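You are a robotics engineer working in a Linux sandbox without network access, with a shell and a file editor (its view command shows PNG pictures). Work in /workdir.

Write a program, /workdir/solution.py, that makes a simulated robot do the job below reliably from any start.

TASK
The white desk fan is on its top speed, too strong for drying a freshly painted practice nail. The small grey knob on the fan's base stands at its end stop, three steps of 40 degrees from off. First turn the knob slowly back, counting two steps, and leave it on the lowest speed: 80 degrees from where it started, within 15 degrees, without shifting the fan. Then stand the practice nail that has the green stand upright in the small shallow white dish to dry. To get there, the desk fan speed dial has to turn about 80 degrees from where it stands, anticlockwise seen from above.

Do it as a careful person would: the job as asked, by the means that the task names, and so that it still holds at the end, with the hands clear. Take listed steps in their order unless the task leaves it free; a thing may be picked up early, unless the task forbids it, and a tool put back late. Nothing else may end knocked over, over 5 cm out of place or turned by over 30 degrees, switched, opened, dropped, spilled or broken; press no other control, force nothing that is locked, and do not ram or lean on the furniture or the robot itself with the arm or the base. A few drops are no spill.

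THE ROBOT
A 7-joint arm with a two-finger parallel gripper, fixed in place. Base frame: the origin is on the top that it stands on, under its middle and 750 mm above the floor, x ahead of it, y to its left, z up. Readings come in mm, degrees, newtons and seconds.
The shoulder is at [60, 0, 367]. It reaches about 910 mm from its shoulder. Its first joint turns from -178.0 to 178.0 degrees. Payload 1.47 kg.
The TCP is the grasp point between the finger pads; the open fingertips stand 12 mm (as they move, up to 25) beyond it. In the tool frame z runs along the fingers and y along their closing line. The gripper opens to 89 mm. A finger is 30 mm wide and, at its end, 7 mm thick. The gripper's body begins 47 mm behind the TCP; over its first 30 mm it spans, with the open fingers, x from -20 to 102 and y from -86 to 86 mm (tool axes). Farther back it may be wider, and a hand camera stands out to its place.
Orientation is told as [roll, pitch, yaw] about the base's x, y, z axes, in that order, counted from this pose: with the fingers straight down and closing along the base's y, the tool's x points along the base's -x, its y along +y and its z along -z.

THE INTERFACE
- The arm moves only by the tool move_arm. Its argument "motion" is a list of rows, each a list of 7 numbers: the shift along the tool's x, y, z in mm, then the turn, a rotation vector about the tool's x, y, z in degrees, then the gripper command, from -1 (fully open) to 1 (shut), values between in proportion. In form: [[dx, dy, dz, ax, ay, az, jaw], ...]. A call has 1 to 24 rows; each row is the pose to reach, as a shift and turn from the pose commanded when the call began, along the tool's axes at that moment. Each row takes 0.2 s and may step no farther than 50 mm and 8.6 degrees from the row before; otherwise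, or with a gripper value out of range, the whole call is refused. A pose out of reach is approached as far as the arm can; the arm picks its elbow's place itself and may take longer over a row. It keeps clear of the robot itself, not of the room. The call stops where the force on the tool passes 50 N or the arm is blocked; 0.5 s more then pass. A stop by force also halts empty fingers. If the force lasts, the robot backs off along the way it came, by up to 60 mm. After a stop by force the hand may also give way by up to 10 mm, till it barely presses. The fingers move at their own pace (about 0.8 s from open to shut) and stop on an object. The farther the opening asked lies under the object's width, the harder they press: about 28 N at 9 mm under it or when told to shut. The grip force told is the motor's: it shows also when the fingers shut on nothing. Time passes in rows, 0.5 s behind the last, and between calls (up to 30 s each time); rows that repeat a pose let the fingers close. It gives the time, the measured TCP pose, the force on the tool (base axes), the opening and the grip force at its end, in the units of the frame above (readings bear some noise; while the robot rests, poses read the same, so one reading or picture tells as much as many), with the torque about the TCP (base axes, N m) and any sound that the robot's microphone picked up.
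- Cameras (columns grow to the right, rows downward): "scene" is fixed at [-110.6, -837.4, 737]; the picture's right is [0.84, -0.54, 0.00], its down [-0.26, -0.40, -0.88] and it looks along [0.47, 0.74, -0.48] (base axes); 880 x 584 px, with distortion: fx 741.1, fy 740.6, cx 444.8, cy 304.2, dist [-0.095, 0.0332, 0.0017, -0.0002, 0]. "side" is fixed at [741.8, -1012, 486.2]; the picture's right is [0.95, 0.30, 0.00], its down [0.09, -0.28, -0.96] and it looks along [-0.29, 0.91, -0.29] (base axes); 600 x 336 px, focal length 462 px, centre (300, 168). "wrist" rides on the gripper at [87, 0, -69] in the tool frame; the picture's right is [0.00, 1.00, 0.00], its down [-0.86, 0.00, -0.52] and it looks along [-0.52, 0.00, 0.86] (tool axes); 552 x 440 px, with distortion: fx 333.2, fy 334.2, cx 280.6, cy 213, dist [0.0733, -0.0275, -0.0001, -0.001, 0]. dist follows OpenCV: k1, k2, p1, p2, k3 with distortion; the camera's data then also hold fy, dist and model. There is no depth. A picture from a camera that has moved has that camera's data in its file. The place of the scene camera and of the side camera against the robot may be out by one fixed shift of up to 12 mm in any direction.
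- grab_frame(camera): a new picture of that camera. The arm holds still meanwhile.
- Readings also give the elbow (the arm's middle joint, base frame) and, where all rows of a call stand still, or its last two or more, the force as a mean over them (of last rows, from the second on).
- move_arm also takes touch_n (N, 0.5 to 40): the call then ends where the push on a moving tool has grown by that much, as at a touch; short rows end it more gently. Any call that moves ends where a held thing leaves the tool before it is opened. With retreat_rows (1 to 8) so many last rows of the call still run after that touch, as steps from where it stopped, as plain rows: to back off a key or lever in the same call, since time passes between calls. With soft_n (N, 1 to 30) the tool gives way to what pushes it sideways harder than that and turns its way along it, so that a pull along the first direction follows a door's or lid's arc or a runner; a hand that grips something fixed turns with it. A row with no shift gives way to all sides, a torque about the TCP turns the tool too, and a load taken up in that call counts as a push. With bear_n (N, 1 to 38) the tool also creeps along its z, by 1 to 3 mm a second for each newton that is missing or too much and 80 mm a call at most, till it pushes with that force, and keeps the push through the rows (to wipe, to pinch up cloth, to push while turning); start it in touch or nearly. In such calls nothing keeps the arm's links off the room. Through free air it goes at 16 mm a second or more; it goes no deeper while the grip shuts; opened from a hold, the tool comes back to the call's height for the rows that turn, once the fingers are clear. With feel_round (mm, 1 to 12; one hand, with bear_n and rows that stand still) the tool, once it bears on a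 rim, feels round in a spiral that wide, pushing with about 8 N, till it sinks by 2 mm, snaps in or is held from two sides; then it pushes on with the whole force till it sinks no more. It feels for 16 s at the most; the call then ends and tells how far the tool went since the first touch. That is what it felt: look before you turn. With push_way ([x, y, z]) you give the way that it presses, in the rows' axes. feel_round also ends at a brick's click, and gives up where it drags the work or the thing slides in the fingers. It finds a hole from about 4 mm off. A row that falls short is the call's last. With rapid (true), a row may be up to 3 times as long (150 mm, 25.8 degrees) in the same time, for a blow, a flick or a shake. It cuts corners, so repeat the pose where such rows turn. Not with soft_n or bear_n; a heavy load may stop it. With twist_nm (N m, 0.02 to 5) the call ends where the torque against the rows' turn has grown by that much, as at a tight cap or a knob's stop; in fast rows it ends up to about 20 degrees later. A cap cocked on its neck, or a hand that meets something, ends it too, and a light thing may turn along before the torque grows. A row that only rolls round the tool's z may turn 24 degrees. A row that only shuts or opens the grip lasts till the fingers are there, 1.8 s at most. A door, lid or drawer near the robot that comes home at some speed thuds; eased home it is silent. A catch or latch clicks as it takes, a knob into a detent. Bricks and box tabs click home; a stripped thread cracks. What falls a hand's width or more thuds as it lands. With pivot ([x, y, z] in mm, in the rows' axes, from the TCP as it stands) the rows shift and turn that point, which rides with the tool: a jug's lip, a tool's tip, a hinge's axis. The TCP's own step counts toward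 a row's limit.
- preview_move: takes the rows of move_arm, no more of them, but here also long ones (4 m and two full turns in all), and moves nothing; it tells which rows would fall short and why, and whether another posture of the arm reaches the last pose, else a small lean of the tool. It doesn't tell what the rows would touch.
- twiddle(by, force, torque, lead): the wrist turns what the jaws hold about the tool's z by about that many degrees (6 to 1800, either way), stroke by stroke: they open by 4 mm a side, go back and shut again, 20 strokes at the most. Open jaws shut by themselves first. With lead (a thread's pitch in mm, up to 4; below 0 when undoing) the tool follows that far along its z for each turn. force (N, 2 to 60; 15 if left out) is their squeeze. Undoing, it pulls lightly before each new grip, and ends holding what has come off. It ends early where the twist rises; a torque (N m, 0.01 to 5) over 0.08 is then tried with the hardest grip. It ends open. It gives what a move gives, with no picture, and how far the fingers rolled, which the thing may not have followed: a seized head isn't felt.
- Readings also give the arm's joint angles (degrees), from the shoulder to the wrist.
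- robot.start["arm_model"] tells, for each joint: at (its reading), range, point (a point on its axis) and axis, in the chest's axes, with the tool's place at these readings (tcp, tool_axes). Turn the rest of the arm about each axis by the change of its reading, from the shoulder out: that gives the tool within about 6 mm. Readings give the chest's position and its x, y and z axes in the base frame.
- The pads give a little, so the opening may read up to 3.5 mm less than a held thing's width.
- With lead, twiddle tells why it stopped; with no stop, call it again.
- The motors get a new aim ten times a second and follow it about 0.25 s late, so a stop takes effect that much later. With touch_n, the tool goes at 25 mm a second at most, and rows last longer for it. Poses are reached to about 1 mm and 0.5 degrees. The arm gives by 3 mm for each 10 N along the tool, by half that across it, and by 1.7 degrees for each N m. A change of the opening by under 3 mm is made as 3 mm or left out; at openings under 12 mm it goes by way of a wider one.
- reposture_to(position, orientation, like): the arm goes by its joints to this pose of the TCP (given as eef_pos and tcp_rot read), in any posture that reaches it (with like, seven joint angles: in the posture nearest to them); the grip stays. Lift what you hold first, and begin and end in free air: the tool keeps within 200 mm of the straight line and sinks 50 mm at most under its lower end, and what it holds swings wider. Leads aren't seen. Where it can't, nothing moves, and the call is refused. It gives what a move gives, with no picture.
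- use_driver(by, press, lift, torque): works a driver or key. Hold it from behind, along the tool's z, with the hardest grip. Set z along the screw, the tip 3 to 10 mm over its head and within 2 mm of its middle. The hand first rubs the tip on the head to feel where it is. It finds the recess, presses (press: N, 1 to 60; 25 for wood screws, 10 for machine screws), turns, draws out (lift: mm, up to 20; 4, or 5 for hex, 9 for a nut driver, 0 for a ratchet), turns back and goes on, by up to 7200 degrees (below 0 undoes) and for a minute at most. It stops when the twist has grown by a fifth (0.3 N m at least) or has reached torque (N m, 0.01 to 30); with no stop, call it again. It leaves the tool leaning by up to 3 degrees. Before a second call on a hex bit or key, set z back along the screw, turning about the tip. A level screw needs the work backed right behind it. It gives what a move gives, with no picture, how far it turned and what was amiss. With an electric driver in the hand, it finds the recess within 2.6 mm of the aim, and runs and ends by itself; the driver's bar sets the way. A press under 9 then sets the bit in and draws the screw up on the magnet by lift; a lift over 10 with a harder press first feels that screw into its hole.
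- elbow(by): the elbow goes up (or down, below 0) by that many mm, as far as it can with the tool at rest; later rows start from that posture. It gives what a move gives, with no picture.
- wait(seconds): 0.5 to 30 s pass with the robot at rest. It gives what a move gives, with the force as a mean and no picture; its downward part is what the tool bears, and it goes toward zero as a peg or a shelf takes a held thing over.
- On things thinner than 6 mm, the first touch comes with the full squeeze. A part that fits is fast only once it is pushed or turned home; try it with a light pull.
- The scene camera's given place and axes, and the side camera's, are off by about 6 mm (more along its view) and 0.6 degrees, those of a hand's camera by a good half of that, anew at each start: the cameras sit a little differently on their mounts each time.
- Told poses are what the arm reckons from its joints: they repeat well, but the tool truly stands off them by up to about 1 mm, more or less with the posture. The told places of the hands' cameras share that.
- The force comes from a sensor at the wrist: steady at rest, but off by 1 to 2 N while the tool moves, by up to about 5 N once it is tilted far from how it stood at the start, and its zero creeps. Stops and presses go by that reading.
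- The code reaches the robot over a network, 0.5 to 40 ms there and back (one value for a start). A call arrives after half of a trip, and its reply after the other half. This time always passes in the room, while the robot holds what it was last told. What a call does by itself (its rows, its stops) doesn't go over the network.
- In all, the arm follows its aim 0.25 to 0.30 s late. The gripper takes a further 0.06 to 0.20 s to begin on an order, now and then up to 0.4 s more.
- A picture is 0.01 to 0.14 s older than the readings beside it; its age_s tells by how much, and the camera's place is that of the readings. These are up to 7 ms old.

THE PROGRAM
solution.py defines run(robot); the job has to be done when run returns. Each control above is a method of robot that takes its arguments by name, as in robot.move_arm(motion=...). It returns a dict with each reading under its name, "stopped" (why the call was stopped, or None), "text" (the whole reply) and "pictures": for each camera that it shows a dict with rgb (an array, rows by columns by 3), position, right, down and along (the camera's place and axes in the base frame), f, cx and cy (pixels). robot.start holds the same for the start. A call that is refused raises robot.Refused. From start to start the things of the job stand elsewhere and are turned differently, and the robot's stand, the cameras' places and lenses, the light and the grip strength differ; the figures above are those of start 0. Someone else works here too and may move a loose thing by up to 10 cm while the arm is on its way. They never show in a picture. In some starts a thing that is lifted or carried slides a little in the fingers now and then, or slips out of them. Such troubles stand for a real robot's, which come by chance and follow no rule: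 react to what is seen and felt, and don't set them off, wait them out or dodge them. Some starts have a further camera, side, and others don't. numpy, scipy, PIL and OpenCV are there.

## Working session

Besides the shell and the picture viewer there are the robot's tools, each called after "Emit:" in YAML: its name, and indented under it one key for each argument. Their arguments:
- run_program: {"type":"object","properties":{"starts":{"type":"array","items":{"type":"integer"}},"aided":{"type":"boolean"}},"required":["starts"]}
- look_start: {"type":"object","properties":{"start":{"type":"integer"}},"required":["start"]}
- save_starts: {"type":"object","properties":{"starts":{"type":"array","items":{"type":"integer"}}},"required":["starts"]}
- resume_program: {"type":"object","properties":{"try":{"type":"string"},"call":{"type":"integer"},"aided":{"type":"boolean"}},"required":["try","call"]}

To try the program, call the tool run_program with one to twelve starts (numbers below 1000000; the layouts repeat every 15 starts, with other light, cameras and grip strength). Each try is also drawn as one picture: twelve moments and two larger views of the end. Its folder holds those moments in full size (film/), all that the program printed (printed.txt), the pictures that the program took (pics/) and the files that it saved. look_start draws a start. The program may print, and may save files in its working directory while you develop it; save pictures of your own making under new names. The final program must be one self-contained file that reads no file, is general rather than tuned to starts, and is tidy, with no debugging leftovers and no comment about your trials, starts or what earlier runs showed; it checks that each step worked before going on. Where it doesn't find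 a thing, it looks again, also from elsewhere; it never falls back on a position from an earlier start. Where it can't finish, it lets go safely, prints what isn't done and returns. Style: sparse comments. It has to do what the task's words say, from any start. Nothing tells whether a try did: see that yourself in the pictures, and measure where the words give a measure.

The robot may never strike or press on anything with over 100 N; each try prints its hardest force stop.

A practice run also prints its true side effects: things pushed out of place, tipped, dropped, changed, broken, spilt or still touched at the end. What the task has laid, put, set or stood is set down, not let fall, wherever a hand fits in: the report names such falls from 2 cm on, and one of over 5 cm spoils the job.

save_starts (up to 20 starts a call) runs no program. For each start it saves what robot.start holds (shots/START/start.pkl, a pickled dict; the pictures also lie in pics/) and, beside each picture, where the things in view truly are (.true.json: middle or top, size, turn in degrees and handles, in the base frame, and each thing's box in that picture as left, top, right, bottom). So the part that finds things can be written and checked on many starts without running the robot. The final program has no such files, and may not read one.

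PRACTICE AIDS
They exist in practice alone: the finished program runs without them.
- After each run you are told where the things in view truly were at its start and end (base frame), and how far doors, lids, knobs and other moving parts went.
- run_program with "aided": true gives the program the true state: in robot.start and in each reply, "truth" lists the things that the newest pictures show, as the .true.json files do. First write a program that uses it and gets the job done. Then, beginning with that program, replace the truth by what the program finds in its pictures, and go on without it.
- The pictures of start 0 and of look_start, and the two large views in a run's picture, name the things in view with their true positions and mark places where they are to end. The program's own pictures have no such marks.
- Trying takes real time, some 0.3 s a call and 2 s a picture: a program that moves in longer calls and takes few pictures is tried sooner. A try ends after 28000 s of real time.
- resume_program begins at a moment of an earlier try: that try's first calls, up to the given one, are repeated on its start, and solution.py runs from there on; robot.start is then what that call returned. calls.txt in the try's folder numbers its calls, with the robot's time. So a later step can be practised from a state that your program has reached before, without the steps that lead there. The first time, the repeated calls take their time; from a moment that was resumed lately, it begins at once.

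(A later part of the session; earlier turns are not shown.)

```bash
cd /workdir && cmp main.py solution.py && echo same && cp main.py main_v7.py && wc -l solution.py && cat solution.py | sed -n 1,380p
```

```text
same
716 solution.py
"""Turn the desk fan down to its lowest speed, then stand the green practice nail in the white dish."""
from collections import namedtuple

import cv2
import numpy as np
from scipy.ndimage import binary_opening, map_coordinates
from scipy.optimize import least_squares
from scipy.spatial.transform import Rotation

# Lengths are in mm, angles in degrees, forces in N; the desk top is z = 0.
STEP, STEPS = 40.0, 2
KNOB_WIDTH, KNOB_SEAT = 31.5, 36.0
FOOT_RADIUS, FOOT_HEIGHT, KNOB_TO_FOOT = 105.5, 12.5, 66.6
DISH_RADIUS, DISH_FLAT, DISH_RIM = 55.0, 32.0, 24.0
STAND_RADIUS, NAIL_HEIGHT, FALLEN_TILT = 16.0, 28.0, 111.0

JAW_SPAN, FINGER_HALF, HAND_LENGTH = 89.0, 15.0, 270.0
TIP_REACH = 25.0  # fingertips beyond the TCP when closed on the knob or the stand
KNOB_LEAN = 50.0  # keeps the hand clear of the fan's cage and the camera clear of the desk
GRIP_LEAN, RELEASE_LEAN = 22.0, -56.0  # a fallen stand is turned up by leaning from one to the other
SLANT = 25.0  # for a stand that the upright hand cannot get at
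WORK_YAW = 90.0
NEAR, FAR = 300.0, 760.0  # the ring that is easily reached with the fingers straight down
CARRY = 36.0  # the stand's height over the desk while it is carried
PASSAGE = 250.0  # the way out from the back of the desk leads over the kettle and under the wall shelf
UP = np.array([0.0, 0.0, 1.0])

HUB = np.array([470.0, -40.0, 315.0])
HUB_POSTURE = [42, -23, -50, 130, -8, 66, 93]  # elbow high, wrist roll far from its limits
FAN_LOOKS = [(HUB, 85, 22), (HUB, 55, 25), (HUB + [-40, 80, 0], 45, 15), (HUB, 120, 22), (HUB, 90, 0)]
DESK_LOOKS = [(HUB, 90), (HUB + [-80, 140, -20], 90), (HUB + [120, 20, -20], 90), (HUB + [-110, -80, 0], 75)]
LOOK_HEIGHT = 130.0
STAND_LOOKS = [(-105, 0, LOOK_HEIGHT), (-35, 75, LOOK_HEIGHT), (-10, -15, LOOK_HEIGHT)]  # ahead, to the left, up

MOUNT_SLACK = [3, 3, 6, 0.35, 0.35, 0.35]
CELL = 2.0
GRID = np.stack(np.meshgrid(np.arange(100, 900, CELL), np.arange(-300, 540, CELL), indexing="ij"), -1)


class Failed(Exception):
    pass


# ---------------------------------------------------------------- geometry

def toward(angle):
    return np.array([np.cos(np.radians(angle)), np.sin(np.radians(angle)), 0.0])


def bearing(vector):
    return np.degrees(np.arctan2(vector[1], vector[0]))


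def spin(angle):
    return Rotation.from_euler("z", angle, degrees=True).as_matrix()


def tool_axes(roll_pitch_yaw):
    return Rotation.from_euler("xyz", roll_pitch_yaw, degrees=True).as_matrix() @ np.diag([-1.0, 1.0, -1.0])


def attitude(yaw, lean=0.0):
    """Fingers down and leaning toward `yaw`, with the camera on the opposite side."""
    return tool_axes([0, -lean, yaw])


def at(point, z):
    return np.array([point[0], point[1], z], float)


def apart(a, b):
    return float(np.hypot(a[0] - b[0], a[1] - b[1]))


def within_reach(point):
    radius = apart(point, (0, 0))
    return at(point * np.clip(radius, NEAR, FAR) / radius, point[2])


def ring(radius, z, count=48):
    angles = np.linspace(0, 2 * np.pi, count, endpoint=False)
    return np.c_[radius * np.cos(angles), radius * np.sin(angles), np.full(count, float(z))]


def box(xs, ys, zs):
    return np.array([[x, y, z] for x in xs for y in ys for z in zs], float)


def placed(points, pose):
    """Model points at a pose of (x, y, turn), which may go on with (z, tilt toward that turn)."""
    x, y, turn, z, tilt = (*pose, 0.0, 0.0)[:5]
    return Rotation.from_euler("yz", [tilt, turn], degrees=True).apply(points) + [x, y, z]


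# The knob's pose is (x, y, direction of its ridge); the heading points from it to the middle of the foot.
Fan = namedtuple("Fan", "knob heading")

# A shape is a list of convex parts and the picture channel that falls off across its outline.
Shape = namedtuple("Shape", "parts channel")
KNOB = Shape([np.vstack([ring(16, KNOB_SEAT), ring(15.1, 50)]), box((-15, 15), (-3.8, 3.8), (50, 61))], "dark")
FOOT = Shape([np.vstack([ring(FOOT_RADIUS, 0), ring(FOOT_RADIUS, FOOT_HEIGHT)])], "blue")
DISH = Shape([np.vstack([ring(DISH_RADIUS, DISH_RIM), ring(DISH_RADIUS - 1, DISH_RIM - 2)])], "blue")
DISC = Shape([np.vstack([ring(STAND_RADIUS, -2), ring(STAND_RADIUS, 2)])], "cool")
STAND = Shape(DISC.parts + [np.vstack([ring(5, 2, 16), ring(5, 26, 16)])], "cool")
NAIL = ring(14, NAIL_HEIGHT)
HAND = box((-102, 40), (-86, 86), (0,))


# ---------------------------------------------------------------- vision

class View:
    """A picture with its camera model and colour classes. `mount` corrects the camera's told pose."""

    def __init__(self, picture, mount=(0,) * 6):
        self.told_place = np.array(picture["position"], float)
        self.told_axes = np.array([picture["right"], picture["down"], picture["along"]], float)
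        self.focal = np.array([picture["f"], picture.get("fy", picture["f"])])
        self.centre = np.array([picture["cx"], picture["cy"]])
        self.dist = np.array(picture.get("dist", np.zeros(5)), float)
        self.remount(mount)

        r, g, b = cv2.split(cv2.GaussianBlur(np.asarray(picture["rgb"], np.float32), (0, 0), 0.8) + 4)
        light, redness, blueness = (r + g + b) / 3, np.log(r / g), np.log(b / g)
        self.desk = (redness - blueness > 0.45) & (blueness < -0.15) & (redness > 0.15)
        level = np.median(light[self.desk]) if self.desk.any() else np.median(light)
        self.light, self.dark, self.blue, self.cool = light / level, -light / level, b / level, (g - r) / level
        self.lit = self.light > 0.55
        self.greenness = -0.35 - redness - blueness
        self.green = binary_opening((redness < -0.2) & (blueness < 0) & (self.greenness > 0) & (self.cool > 0.08), np.ones((3, 3)))
        self.white = (np.abs(redness) < 0.2) & (np.abs(blueness + 0.05) < 0.22) & (self.light > 0.75)

    def remount(self, mount):
        self.place = self.told_place + np.dot(mount[:3], self.told_axes)
        self.axes = Rotation.from_rotvec(mount[3:], degrees=True).as_matrix() @ self.told_axes

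    def project(self, points):
        local = (np.asarray(points, float) - self.place) @ self.axes.T
        x, y = np.moveaxis(np.clip(local[..., :2] / np.maximum(local[..., 2:], 1.0), -1.5, 1.5), -1, 0)
        k1, k2, p1, p2, k3 = self.dist
        s = x * x + y * y
        gain = 1 + s * (k1 + s * (k2 + s * k3))
        u = x * gain + 2 * p1 * x * y + p2 * (s + 2 * x * x)
        v = y * gain + 2 * p2 * x * y + p1 * (s + 2 * y * y)
        return np.stack([u, v], -1) * self.focal + self.centre

    def sample(self, image, points):
        return pixels(image, self.project(points))

    def plan(self, image, z):
        """The image as seen from straight above, for things at height z."""
        return self.sample(image, np.dstack([GRID, np.full(GRID.shape[:2], z)]))


def pixels(image, uv, outside=0.0):
    return map_coordinates(image.astype(np.float32), [uv[..., 1], uv[..., 0]], order=1, cval=outside)


def outline(view, shape, pose):
    """Model points on the shape's silhouette, with their outward normals in the picture."""
    hulls = []
    for part in shape.parts:
        uv = view.project(placed(part, pose)).astype(np.float32)
        order = cv2.convexHull(uv, returnPoints=False).ravel()
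        hulls.append((part[order], uv[order]))
    points, normals = [], []
    for corners, uv in hulls:
        side = np.roll(uv, -1, 0) - uv
        length = np.linalg.norm(side, axis=1) + 1e-6
        ends = np.cumsum(length)
        marks = (np.arange(80) + 0.5) / 80 * ends[-1]
        i = np.searchsorted(ends, marks)
        t = (1 - (ends[i] - marks) / length[i])[:, None]
        outer = [all(cv2.pointPolygonTest(other, tuple(map(float, q)), True) < -0.3 for _, other in hulls if other is not uv)
                 for q in uv[i] + t * side[i]]
        points.append((corners[i] + t * (np.roll(corners, -1, 0) - corners)[i])[outer])
        normals.append((side[i, ::-1] * [1, -1] / length[i, None])[outer])
    return np.vstack(points), np.vstack(normals)


def edges(view, shape, pose, reach):
    """For each outline point, the strongest edge within `reach` pixels and whether it is a clear one."""
    points, normals = outline(view, shape, pose)
    uv = view.project(placed(points, pose))
    steps = np.arange(-reach - 1, reach + 1.1, 0.25)
    profile = pixels(getattr(view, shape.channel), uv[:, None] + steps[:, None] * normals[:, None], np.nan)
    fall = np.nan_to_num(profile[:, :-8] - profile[:, 8:])
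    offset, strength = steps[4 + fall.argmax(1)], fall.max(1)
    clear = strength > max(0.04, 0.25 * np.percentile(np.r_[strength, 0.0], 75))
    return points, normals, uv + offset[:, None] * normals, offset, clear


def support(view, shape, pose, tolerance=2.0):
    """The share of the outline that lies within `tolerance` pixels of an edge."""
    *_, offset, clear = edges(view, shape, pose, 2 * tolerance + 1)
    return np.sum(clear & (np.abs(offset) <= tolerance)) / max(len(clear), 1)


def fit_all(views, shapes, poses, reaches, calibrate=False):
    """Pull the shapes' outlines onto the edges; with `calibrate` the camera's mount is fitted as well."""
    count = np.size(poses)
    prior = np.r_[np.ravel(poses), np.zeros(6 if calibrate else 0)]
    slack = np.r_[np.full(count, 100.0), MOUNT_SLACK][:len(prior)]

    def split(state):
        return state[:count].reshape(len(shapes), -1), state[count:]

    def residuals(trial, found):
        trial_poses, mount = split(trial)
        errors = [(trial - prior) / slack]
        for view, k, (points, normals, targets, _, clear) in found:
            if calibrate:
                view.remount(mount)
            error = ((view.project(placed(points, trial_poses[k])) - targets) * normals).sum(1)[clear]
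            errors.append(0.6 * np.sign(error) * np.sqrt(np.log1p(error ** 2)))
        return np.concatenate(errors)

    state = prior
    for reach in reaches:
        found = [(view, k, edges(view, shapes[k], pose, reach)) for view in views for k, pose in enumerate(split(state)[0])]
        state = least_squares(residuals, state, args=(found,), max_nfev=25).x
        residuals(state, found)
    return split(state)


def fit(views, shape, pose, reaches):
    return fit_all(views, [shape], [pose], reaches)[0][0]


def white_rounds(view, shape, radius, z):
    """Centres of white round things of this shape, the best first."""
    span = np.arange(-radius - 16, radius + 17, CELL)
    r = np.hypot(*np.meshgrid(span, span))
    white, lit = view.plan(view.white, z), view.plan(view.lit, z)
    score = 0
    for kernel, sign in ((r < radius - 4, 1), ((r > radius + 5) & (r < radius + 16), -1)):
        kernel = (kernel / kernel.sum()).astype(np.float32)
        seen = cv2.filter2D(lit, -1, kernel, borderType=cv2.BORDER_CONSTANT)
        share = cv2.filter2D(white, -1, kernel, borderType=cv2.BORDER_CONSTANT) / np.maximum(seen, 0.01)
        score = score + np.where(seen > 0.45, sign * share, -1)
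    for _ in range(3):
        best = np.unravel_index(score.argmax(), score.shape)
        if score[best] < 0.5:
            return
        score[np.linalg.norm(GRID - GRID[best], axis=2) < radius] = 0
        pose = fit([view], shape, at(GRID[best], 0), (12, 6, 3))
        if support(view, shape, pose, 3.5) > 0.55:
            yield at(pose, 0)


def find_dish(view):
    return next(white_rounds(view, DISH, DISH_RADIUS, DISH_RIM), None)


def fit_knob(views, guess):
    """The knob's pose, trying its ridge all ways round."""
    poses = [fit(views, KNOB, at(guess, angle), (8, 4)) for angle in range(0, 180, 30)]
    return max(poses, key=lambda pose: sum(support(view, KNOB, pose, 1.0) for view in views))


def find_fan(view):
    for foot in white_rounds(view, FOOT, FOOT_RADIUS, FOOT_HEIGHT):
        angles = np.arange(-180, 180, 2)
        spots = np.array([foot - KNOB_TO_FOOT * toward(a) for a in angles])[:, None]
        middle = view.sample(view.light, spots + np.vstack([ring(4, 46, 6), ring(10, 46, 12)])).mean(1)
        around = np.percentile(view.sample(view.light, spots + ring(29, KNOB_SEAT)), 25, axis=1)
        contrast = (around - middle) / np.maximum(around, 0.75)
        knob = fit_knob([view], spots[contrast.argmax(), 0])
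        if contrast.max() > 0.2 and support(view, KNOB, knob, 1.5) > 0.7:
            return Fan(knob, bearing(foot - knob))
    return None


def fit_fan(views, guess):
    """The fan (None if it does not fit) and the camera's mount, which the known sizes of knob and foot calibrate."""
    knob, foot = guess.knob, at(guess.knob + KNOB_TO_FOOT * toward(guess.heading), 0)
    # The ridge's direction is only sure once the mount is known, hence the second round.
    for reaches in ((14, 8, 4), (4, 2, 2)):
        (knob, foot), mount = fit_all(views, [KNOB, FOOT], [fit_knob(views, knob), foot], reaches, calibrate=True)
    fits = all(support(view, KNOB, knob) > 0.78 and support(view, FOOT, foot) > 0.6 for view in views)
    return Fan(knob, bearing(foot - knob)) if fits else None, mount


def green_spot(view):
    """The middle of the greenest patch on the desk that could be the stand."""
    green = cv2.morphologyEx((view.plan(view.green, 8) > 0.5).astype(np.uint8), cv2.MORPH_CLOSE, np.ones((7, 7), np.uint8))
    _, labels, stats, middles = cv2.connectedComponentsWithStats(green)
    amounts = np.bincount(labels.ravel(), view.plan(view.green * view.greenness, 8).ravel())
    areas = stats[:, cv2.CC_STAT_AREA] * CELL ** 2
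    spots = [at(GRID[0, 0] + CELL * middles[k, ::-1], 8) for k in np.argsort(-amounts) if k and 100 < areas[k] < 3500]
    return next((spot for spot in spots if view.sample(view.desk, spot + ring(80, -8)).mean() > 0.2), None)


def green_overlap(view, pose):
    """How well the stand at this pose accounts for the green around it; the nail may hide some."""
    def drawn(*parts):
        mask = np.zeros(view.green.shape, np.uint8)
        for part in parts:
            cv2.fillConvexPoly(mask, cv2.convexHull(view.project(part).round().astype(np.int32)), 1)
        return mask > 0

    stand = drawn(*[placed(part, pose) for part in STAND.parts])
    green = view.green & drawn(placed(box(*[(-35, 35)] * 3), pose))
    return (green & stand).sum() / max((green | (stand & ~drawn(placed(NAIL, pose)))).sum(), 50)


def is_fallen(stand):
    return stand[4] > 50


def fit_stand(views, spots):
    """The pose of the stand's disc, upright or fallen, from its green spot in each view; None if nothing fits."""
    rays = [(spot - view.place) / np.linalg.norm(spot - view.place) for view, spot in zip(views, spots)]
    across = [np.eye(3) - np.outer(ray, ray) for ray in rays]
    middle = np.linalg.pinv(sum(across)) @ sum(a @ spot for a, spot in zip(across, spots))
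    best, best_score = None, 0.0
    for shape, tilt, turns in ((DISC, 5, 4), (STAND, FALLEN_TILT, 8)):
        for turn in np.arange(turns) * 360 / turns:
            x, y, z = middle - placed(3 * UP, (0, 0, turn, 0, tilt))
            pose = fit(views, shape, (x, y, turn, z, tilt), (12, 7, 4, 2))
            axis = placed(UP, pose) - placed(0 * UP, pose)
            pose[2], pose[4] = bearing(axis), np.degrees(np.arccos(np.clip(axis[2], -1, 1)))
            overlaps = [green_overlap(view, pose) for view in views]
            score = np.mean(overlaps) + 0.3 * np.mean([support(view, shape, pose, 1.0) for view in views])
            plausible = -6 < pose[3] < 45 and pose[3] + NAIL_HEIGHT * axis[2] > -6 and (shape is STAND or not is_fallen(pose))
            if plausible and min(overlaps) > 0.45 and score > best_score:
                best, best_score = pose, score
    return best


# ---------------------------------------------------------------- motion

class Arm:
    """Keeps the commanded pose, so that moves can be given as a place, a yaw and a lean in the base frame."""

    def __init__(self, robot):
        self.robot, self.state = robot, robot.start
        self.jaw = -1.0
        self.cramped = False  # a move fell short, so the posture has to be taken up anew
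        # The yaw is counted on with the wrist's roll, so that it never turns through the joint's stop.
        self.yaw = 180 + bearing(self.state["eef_pos"]) - self.state["joint angles"][6]
        self.adopt_reading()

    def adopt_reading(self):
        _, pitch, yaw = self.state["tcp_rot"]
        self.place, self.axes = np.array(self.state["eef_pos"], float), tool_axes(self.state["tcp_rot"])
        self.yaw, self.lean = self.yaw + (yaw - self.yaw + 180) % 360 - 180, -pitch

    @property
    def tip(self):
        return self.place + TIP_REACH * self.axes[:, 2]

    @property
    def width(self):
        return self.state["width"]

    def force(self):
        self.state = self.robot.wait(seconds=0.5)
        return np.array(self.state.get("mean force", self.state["ft_force"]), float)

    def follow(self, poses, **options):
        """Run through (place, yaw, lean) poses; False if the arm was stopped or fell short."""
        for i in range(0, len(poses), 24):
            part = poses[i:i + 24]
            rows = [[*(self.axes.T @ (place - self.place)).tolist(),
                     *Rotation.from_matrix(self.axes.T @ attitude(yaw, lean)).as_rotvec(degrees=True).tolist(), self.jaw]
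                    for place, yaw, lean in part]
            self.state = self.robot.move_arm(motion=rows, **options)
            self.place, self.yaw, self.lean = part[-1]
            self.axes = attitude(self.yaw, self.lean)
            if self.state["stopped"] or np.linalg.norm(self.state["eef_pos"] - self.place) > 6:
                self.cramped |= not self.state["stopped"]
                self.adopt_reading()
                return False
        return True

    def line(self, tip, yaw=None, lean=None, pace=30.0):
        """Poses that take the fingertips straight to `tip`."""
        start = np.r_[self.tip, self.yaw, self.lean]
        change = np.r_[tip, self.yaw if yaw is None else yaw, self.lean if lean is None else lean] - start
        count = int(max(np.linalg.norm(change[:3]) / pace, np.linalg.norm(change[3:]) / 7)) + 1
```

```bash
cd /workdir && sed -n 381,800p solution.py
```

```text
        steps = start + np.r_[np.arange(1, count + 1) / count, 1.0][:, None] * change
        return [(step[:3] - TIP_REACH * attitude(*step[3:])[:, 2], *step[3:]) for step in steps]

    def go(self, tip, yaw=None, lean=None, pace=30.0, **options):
        if not self.follow(self.line(tip, yaw, lean, pace), **options):
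            raise Failed(self.state["stopped"] or "the place is out of the arm's reach")

    def aim(self, tip, yaw=None, lean=None):
        """A move for which falling short does no harm."""
        if not self.follow(self.line(tip, yaw, lean)) and self.state["stopped"]:
            raise Failed(self.state["stopped"])

    def feel(self, tip):
        """Creep toward `tip`; True if something is touched on the way."""
        return not self.follow(self.line(tip, pace=2.0), touch_n=3)

    def grip(self, opening):
        self.jaw = float(np.clip(1 - 2 * opening / JAW_SPAN, -1, 1))
        self.state = self.robot.move_arm(motion=[[0, 0, 0, 0, 0, 0, self.jaw]])

    def to_hub(self):
        """Swing to free air over the desk's middle and take up the working posture there."""
        if self.tip[1] > 100 and abs(self.lean) < 5:
            self.aim(at(self.tip, max(self.tip[2], PASSAGE)))
            self.aim(within_reach(self.tip - [0, 100, 0]))
        self.go(HUB, self.yaw + bearing(HUB) - bearing(self.place), 0)
        self.cramped = False
        try:
            self.state = self.robot.reposture_to(position=self.place.tolist(), orientation=[0, 0, WORK_YAW], like=HUB_POSTURE)
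        except self.robot.Refused:
            return self.go(HUB, WORK_YAW)
        self.yaw, self.axes = WORK_YAW, attitude(WORK_YAW)
        if self.state["stopped"]:
            self.adopt_reading()
            raise Failed("the arm did not reach its working posture")


# ---------------------------------------------------------------- the job

class Job:
    def __init__(self, robot):
        self.robot, self.arm = robot, Arm(robot)
        self.mount = np.zeros(6)
        self.fan = self.dish = None
        self.bare = np.zeros(GRID.shape[:2], bool)
        self.gripping = False

    def look(self, camera="wrist"):
        picture = self.robot.grab_frame(camera=camera)["pictures"][camera]
        return View(picture, self.mount) if camera == "wrist" else View(picture)

    def holds(self):
        return self.gripping and self.arm.width > (1 - self.arm.jaw) * JAW_SPAN / 2 + 2

    def let_go(self):
        """Set down what is held, open no wider than needed, and draw back."""
        arm = self.arm
        if self.holds():
            arm.feel(at(arm.tip, -6))
        self.gripping = False
        if arm.tip[2] < 90:
            arm.grip(max(arm.width, 41 if arm.lean < 40 else KNOB_WIDTH + 20))
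            arm.follow(arm.line(arm.tip - 60 * arm.axes[:, 2], pace=10.0))
        arm.grip(JAW_SPAN)

    # ---- the fan

    def search_fan(self):
        self.arm.to_hub()
        for camera in ("wrist", "scene"):
            for place, yaw, lean in FAN_LOOKS:
                self.arm.aim(place, yaw, lean)
                fan = find_fan(self.look(camera))
                if fan is not None:
                    return fan
        raise Failed("the fan's knob was not found")

    def measure_fan(self, fan=None):
        """The fan from three pictures taken round its knob."""
        for _ in range(4):
            if fan is None or self.arm.cramped:
                fan = self.search_fan()
            views = []
            for yaw in fan.heading + np.array([35, -35, 0]):
                self.arm.aim(at(fan.knob - 110 * toward(yaw), 140), yaw, 12)
                views.append(self.look())
            seen = next(filter(None, map(find_fan, views[::-1])), None)
            fitted, mount = fit_fan(views, seen or fan)
            if fitted and apart(fitted.knob, fan.knob) < 40:
                self.mount = mount
                return fitted
            fan = seen
        raise Failed("the knob could not be measured")

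    def turn_knob(self, fan, angle):
        """Grip the knob at a slant and carry the hand round the knob's own upright axis."""
        arm, seat = self.arm, at(fan.knob, KNOB_SEAT + 3)

        def tip(yaw, back=0.0):
            axes = attitude(yaw, KNOB_LEAN)
            return seat - FINGER_HALF * axes[:, 0] - back * axes[:, 2]

        yaw = fan.heading + 5 - angle / 2
        arm.grip(KNOB_WIDTH + 20)
        arm.go(tip(fan.heading, 90), fan.heading, KNOB_LEAN)
        arm.go(tip(yaw, 60), yaw)
        arm.go(tip(yaw), pace=6.0, touch_n=4)
        tare = arm.axes.T @ arm.force()
        arm.grip(KNOB_WIDTH - 16)
        if abs(arm.width - KNOB_WIDTH) > 2.5:
            raise Failed("the knob is not between the fingers")

        steps = max(1, round(abs(angle) / STEP))
        for _ in range(steps):
            for _ in range(4):
                # Yield to any sideways pull, so that the fan stays where it is.
                pull = at(arm.force() - arm.axes @ tare, 0)
                if np.linalg.norm(pull) > 1.5:
                    seat += np.clip(0.2 * pull, -1.5, 1.5)
                yaws = yaw + np.linspace(0, angle / steps / 4, 6)
                if not arm.follow([(tip(y, TIP_REACH), y, KNOB_LEAN) for y in yaws], twist_nm=0.6):
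                    raise Failed("the knob resists")
                yaw = yaws[-1]
            self.robot.wait(seconds=1.0)

    def slow_fan(self):
        fan = self.measure_fan()
        left = STEP * STEPS
        goal = fan.knob[2] - fan.heading + left
        for _ in range(4):
            try:
                self.turn_knob(fan, left)
            except Failed as trouble:
                print(f"Looking at the knob again: {trouble}")
            self.let_go()
            fan = self.measure_fan(fan)
            # The ridge looks the same after half a turn.
            left = (goal - (fan.knob[2] - fan.heading) + 60) % 180 - 60
            if abs(left) < 8:
                self.fan = fan
                return
        raise Failed(f"the knob is {abs(left):.0f} degrees off the lowest speed")

    # ---- the nail

    def crowding(self, tip, yaw):
        """How far the upright hand would reach into the space that is kept free before the fan's cage."""
        corners = placed(HAND, at(tip, yaw)) - at(self.fan.knob, 0)
        return max(0.0, (corners @ toward(self.fan.heading)).max() + 25)

    def hover(self, tip, yaw):
        self.arm.aim(within_reach(tip - self.crowding(tip, yaw) * toward(self.fan.heading)), yaw, 0)

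    def watch(self):
        """A new picture, noting the dish and the bare desk in it."""
        view = self.look()
        dish = find_dish(view)
        gone = self.dish is None or view.sample(view.desk, self.dish + ring(DISH_RADIUS - 8, DISH_RIM)).mean() > 0.1
        if dish is not None or gone:
            self.dish = dish
        self.bare |= view.plan(view.desk, 0) > 0.5
        return view

    def desk_looks(self):
        yield from DESK_LOOKS
        # The dish's rim may hide the stand.
        if self.dish is not None:
            for yaw in (bearing(self.dish) + 15, 150):
                yield at(self.dish, 200) - 70 * toward(yaw), yaw

    def search_desk(self):
        self.arm.to_hub()
        self.dish = spot = None
        self.bare[:] = False
        for tip, yaw in self.desk_looks():
            self.hover(tip, yaw)
            seen = green_spot(self.watch())
            spot = spot if seen is None else seen
            if spot is not None and self.dish is not None:
                return spot
        raise Failed("the dish was not found" if self.dish is None else "the green stand was not found")

    def look_yaw(self, spot):
        """What stands right behind the dish is looked at along its rim."""
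        side = bearing(spot - self.dish)
        if not (40 < apart(spot, self.dish) < 95 and 10 < side < 170):
            return WORK_YAW
        return side + 90 if side < 70 else side - 90

    def measure_stand(self, spot):
        """The stand's pose from three pictures taken above it, starting at `spot`."""
        for turn in (0, 0, -35, 35, 0, -35, 35):
            if spot is None or self.dish is None or self.arm.cramped or abs(self.arm.yaw - WORK_YAW) > 60:
                spot = self.search_desk()
            views, spots = [], []
            yaw = np.clip(self.look_yaw(spot) + turn, bearing(spot) + 15, 160)
            for offset in STAND_LOOKS:
                self.hover(at(spot, 0) + spin(yaw) @ offset, yaw)
                views.append(self.watch())
                spots.append(green_spot(views[-1]))
                if spots[-1] is None or apart(spots[-1], spot) > 30:
                    break
            else:
                stand = fit_stand(views, spots)
                if stand is not None and self.dish is not None:
                    return stand
            spot = spots[-1]
        raise Failed("the green stand could not be made out")

    def free_yaw(self, stand, blocked):
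        """The hand's direction that keeps the fingers, and then its body, over bare desk."""
        to_dish = np.linalg.norm(GRID - self.dish[:2], axis=2)
        taken = np.where(to_dish < DISH_RADIUS + 2, np.interp(to_dish, [30, 50], [0, 1]), ~self.bare)

        def cost(yaw):
            along, across = np.moveaxis((GRID - stand[:2]) @ spin(yaw)[:2, :2], -1, 0)
            fingers = (np.abs(along) < FINGER_HALF + 4) & (np.abs(np.abs(across) - 29) < 8)
            body = (along > -115) & (along < 55) & (np.abs(across) < 90)
            tried = sum(abs(yaw - other) < 25 for other in blocked)
            awkward = abs(yaw - WORK_YAW) / 300 + self.crowding(stand, yaw) / 30
            return 10 * taken[fingers].mean() + taken[body].mean() + awkward + 3 * tried

        return min((yaw for yaw in range(30, 211, 15) if yaw > bearing(stand) + 20), key=cost)

    def approach(self, stand, blocked):
        """The hand's yaw and lean for this stand, and whether the fingers can get at its disc."""
        way, radius = bearing(stand), apart(stand, (0, 0))
        in_dish = apart(stand, self.dish) < DISH_RADIUS
        if is_fallen(stand):
            yaw = way + np.clip((stand[2] + 180 - way + 8) % 360 - 8, 8, 340)
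            if yaw > way + 188 and not in_dish:
                # The camera is kept away from the tall things at the back; the stand is turned up later, in the dish.
                yaw -= 180
            for lean in (GRIP_LEAN, GRIP_LEAN / 2, 0.0):
                if NEAR - 20 < apart(stand, HAND_LENGTH * attitude(yaw, lean)[:, 2]) < FAR + 15:
                    break
            return yaw, lean, True
        if in_dish or (stand[4] > 15 and apart(stand, self.dish) < DISH_RADIUS + 25):
            return 45 + (bearing(stand[:2] - self.dish[:2]) - 45) % 180, 0.0, False
        if radius < NEAR - 32:
            return way + 180, min((NEAR - radius) / 4.5, SLANT), False
        yaw = self.free_yaw(stand, blocked)
        if self.crowding(stand, yaw) > 0 or len(blocked) > 2:
            return yaw, SLANT, False
        return yaw, 0.0, len(blocked) < 2 and stand[4] < 15

    def confirm(self, stand):
        view = self.look()
        if view.sample(view.desk, placed(ring(11, 0), stand)).mean() > 0.6:
            raise Failed("the green stand is no longer where it was")

    def pick(self, stand, blocked):
        """Take the stand by its disc, away from the paint, or else by the nail's edges."""
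        arm = self.arm
        yaw, lean, by_disc = self.approach(stand, blocked)
        way = attitude(yaw, lean)[:, 2]
        aim = at(stand, stand[3]) if by_disc else placed(NAIL_HEIGHT * UP, stand) + 10 * way
        depth = 0 if not by_disc else 5 if is_fallen(stand) else 10
        arm.grip(2 * STAND_RADIUS + 14)
        for tip in (arm.tip, aim - 120 * way, aim - 58 * way):
            if not arm.follow(arm.line(tip, yaw, lean), touch_n=5):
                blocked.append(yaw)
                raise Failed("the hand cannot get over the stand")
        self.confirm(stand)
        touched = not arm.follow(arm.line(aim - 10 * way, pace=8.0), touch_n=4) or arm.feel(aim + depth * way)
        short = (aim - arm.tip) @ way
        if touched:
            arm.go(arm.tip - 2 * way)
        self.confirm(stand)
        if short < (0 if by_disc else 5):
            arm.grip(20 if by_disc else 6)
            self.gripping = (26 if by_disc else 12) < arm.width < 36
        if not self.gripping:
            blocked.append(yaw)
            raise Failed("the fingers did not get round the stand")

    def carry(self, stand):
        """Bring the stand over the dish's floor, passing just above the other things."""
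        arm, home, width = self.arm, (self.arm.tip, self.arm.yaw), self.arm.width
        disc = (placed(DISC.parts[0], stand) - arm.tip) @ arm.axes
        lean = last_lean = arm.lean
        yaw, tipping = bearing(self.dish) + 90, 0.0
        if is_fallen(stand) and toward(arm.yaw) @ toward(stand[2]) < 0:
            # Turned up most of the way, the stand tips onto its disc toward the hand.
            lean, last_lean = 0.0, max(arm.lean - (stand[4] - 33), RELEASE_LEAN)
            yaw, tipping = yaw + 180, 9.0
        offset = attitude(yaw, last_lean) @ disc.mean(0) + tipping * toward(yaw)
        height = CARRY + max(0.0, *(-(disc @ attitude(yaw, each)[2]).min() for each in (lean, last_lean)))

        arm.go(at(arm.tip, height), lean=lean, pace=8.0)
        if abs(arm.width - width) > 3:
            raise Failed("the stand slid in the fingers")
        for _ in range(4):
            goal = self.dish
            arm.go(at(goal - offset, height), yaw, pace=15.0)
            if not self.holds():
                raise Failed("the stand slipped out")
            self.watch()
            if self.dish is None:
                break
            if apart(self.dish, goal) < 4:
                return arm.go(arm.tip, lean=last_lean)
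        arm.go(at(home[0], height), home[1], pace=15.0)
        raise Failed("the dish is no longer where it was")

    def dry_nail(self):
        spot, blocked = None, []
        for _ in range(10):
            stand = self.measure_stand(spot)
            if apart(stand, self.dish) < DISH_FLAT - STAND_RADIUS + 3 and stand[4] < 22:
                return
            if len(blocked) > 5:
                break
            try:
                self.pick(stand, blocked)
                blocked.clear()
                self.carry(stand)
            except Failed as trouble:
                print(f"Looking for the nail again: {trouble}")
            spot = self.arm.tip
            self.let_go()
            self.hover(at(self.arm.tip, LOOK_HEIGHT), self.arm.yaw)
        raise Failed("the nail could not be stood in the dish")


def run(robot):
    job = Job(robot)
    steps = [(job.slow_fan, "turning the fan down to its lowest speed"), (job.dry_nail, "standing the green nail in the dish")]
    for k, (step, _) in enumerate(steps):
        try:
            step()
        except (Failed, robot.Refused, ValueError) as trouble:
            job.let_go()
            print(f"Not done: {'; '.join(name for _, name in steps[k:])} ({trouble}).")
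            return
    print("Done: the fan is on its lowest speed and the green nail stands in the dish.")
```

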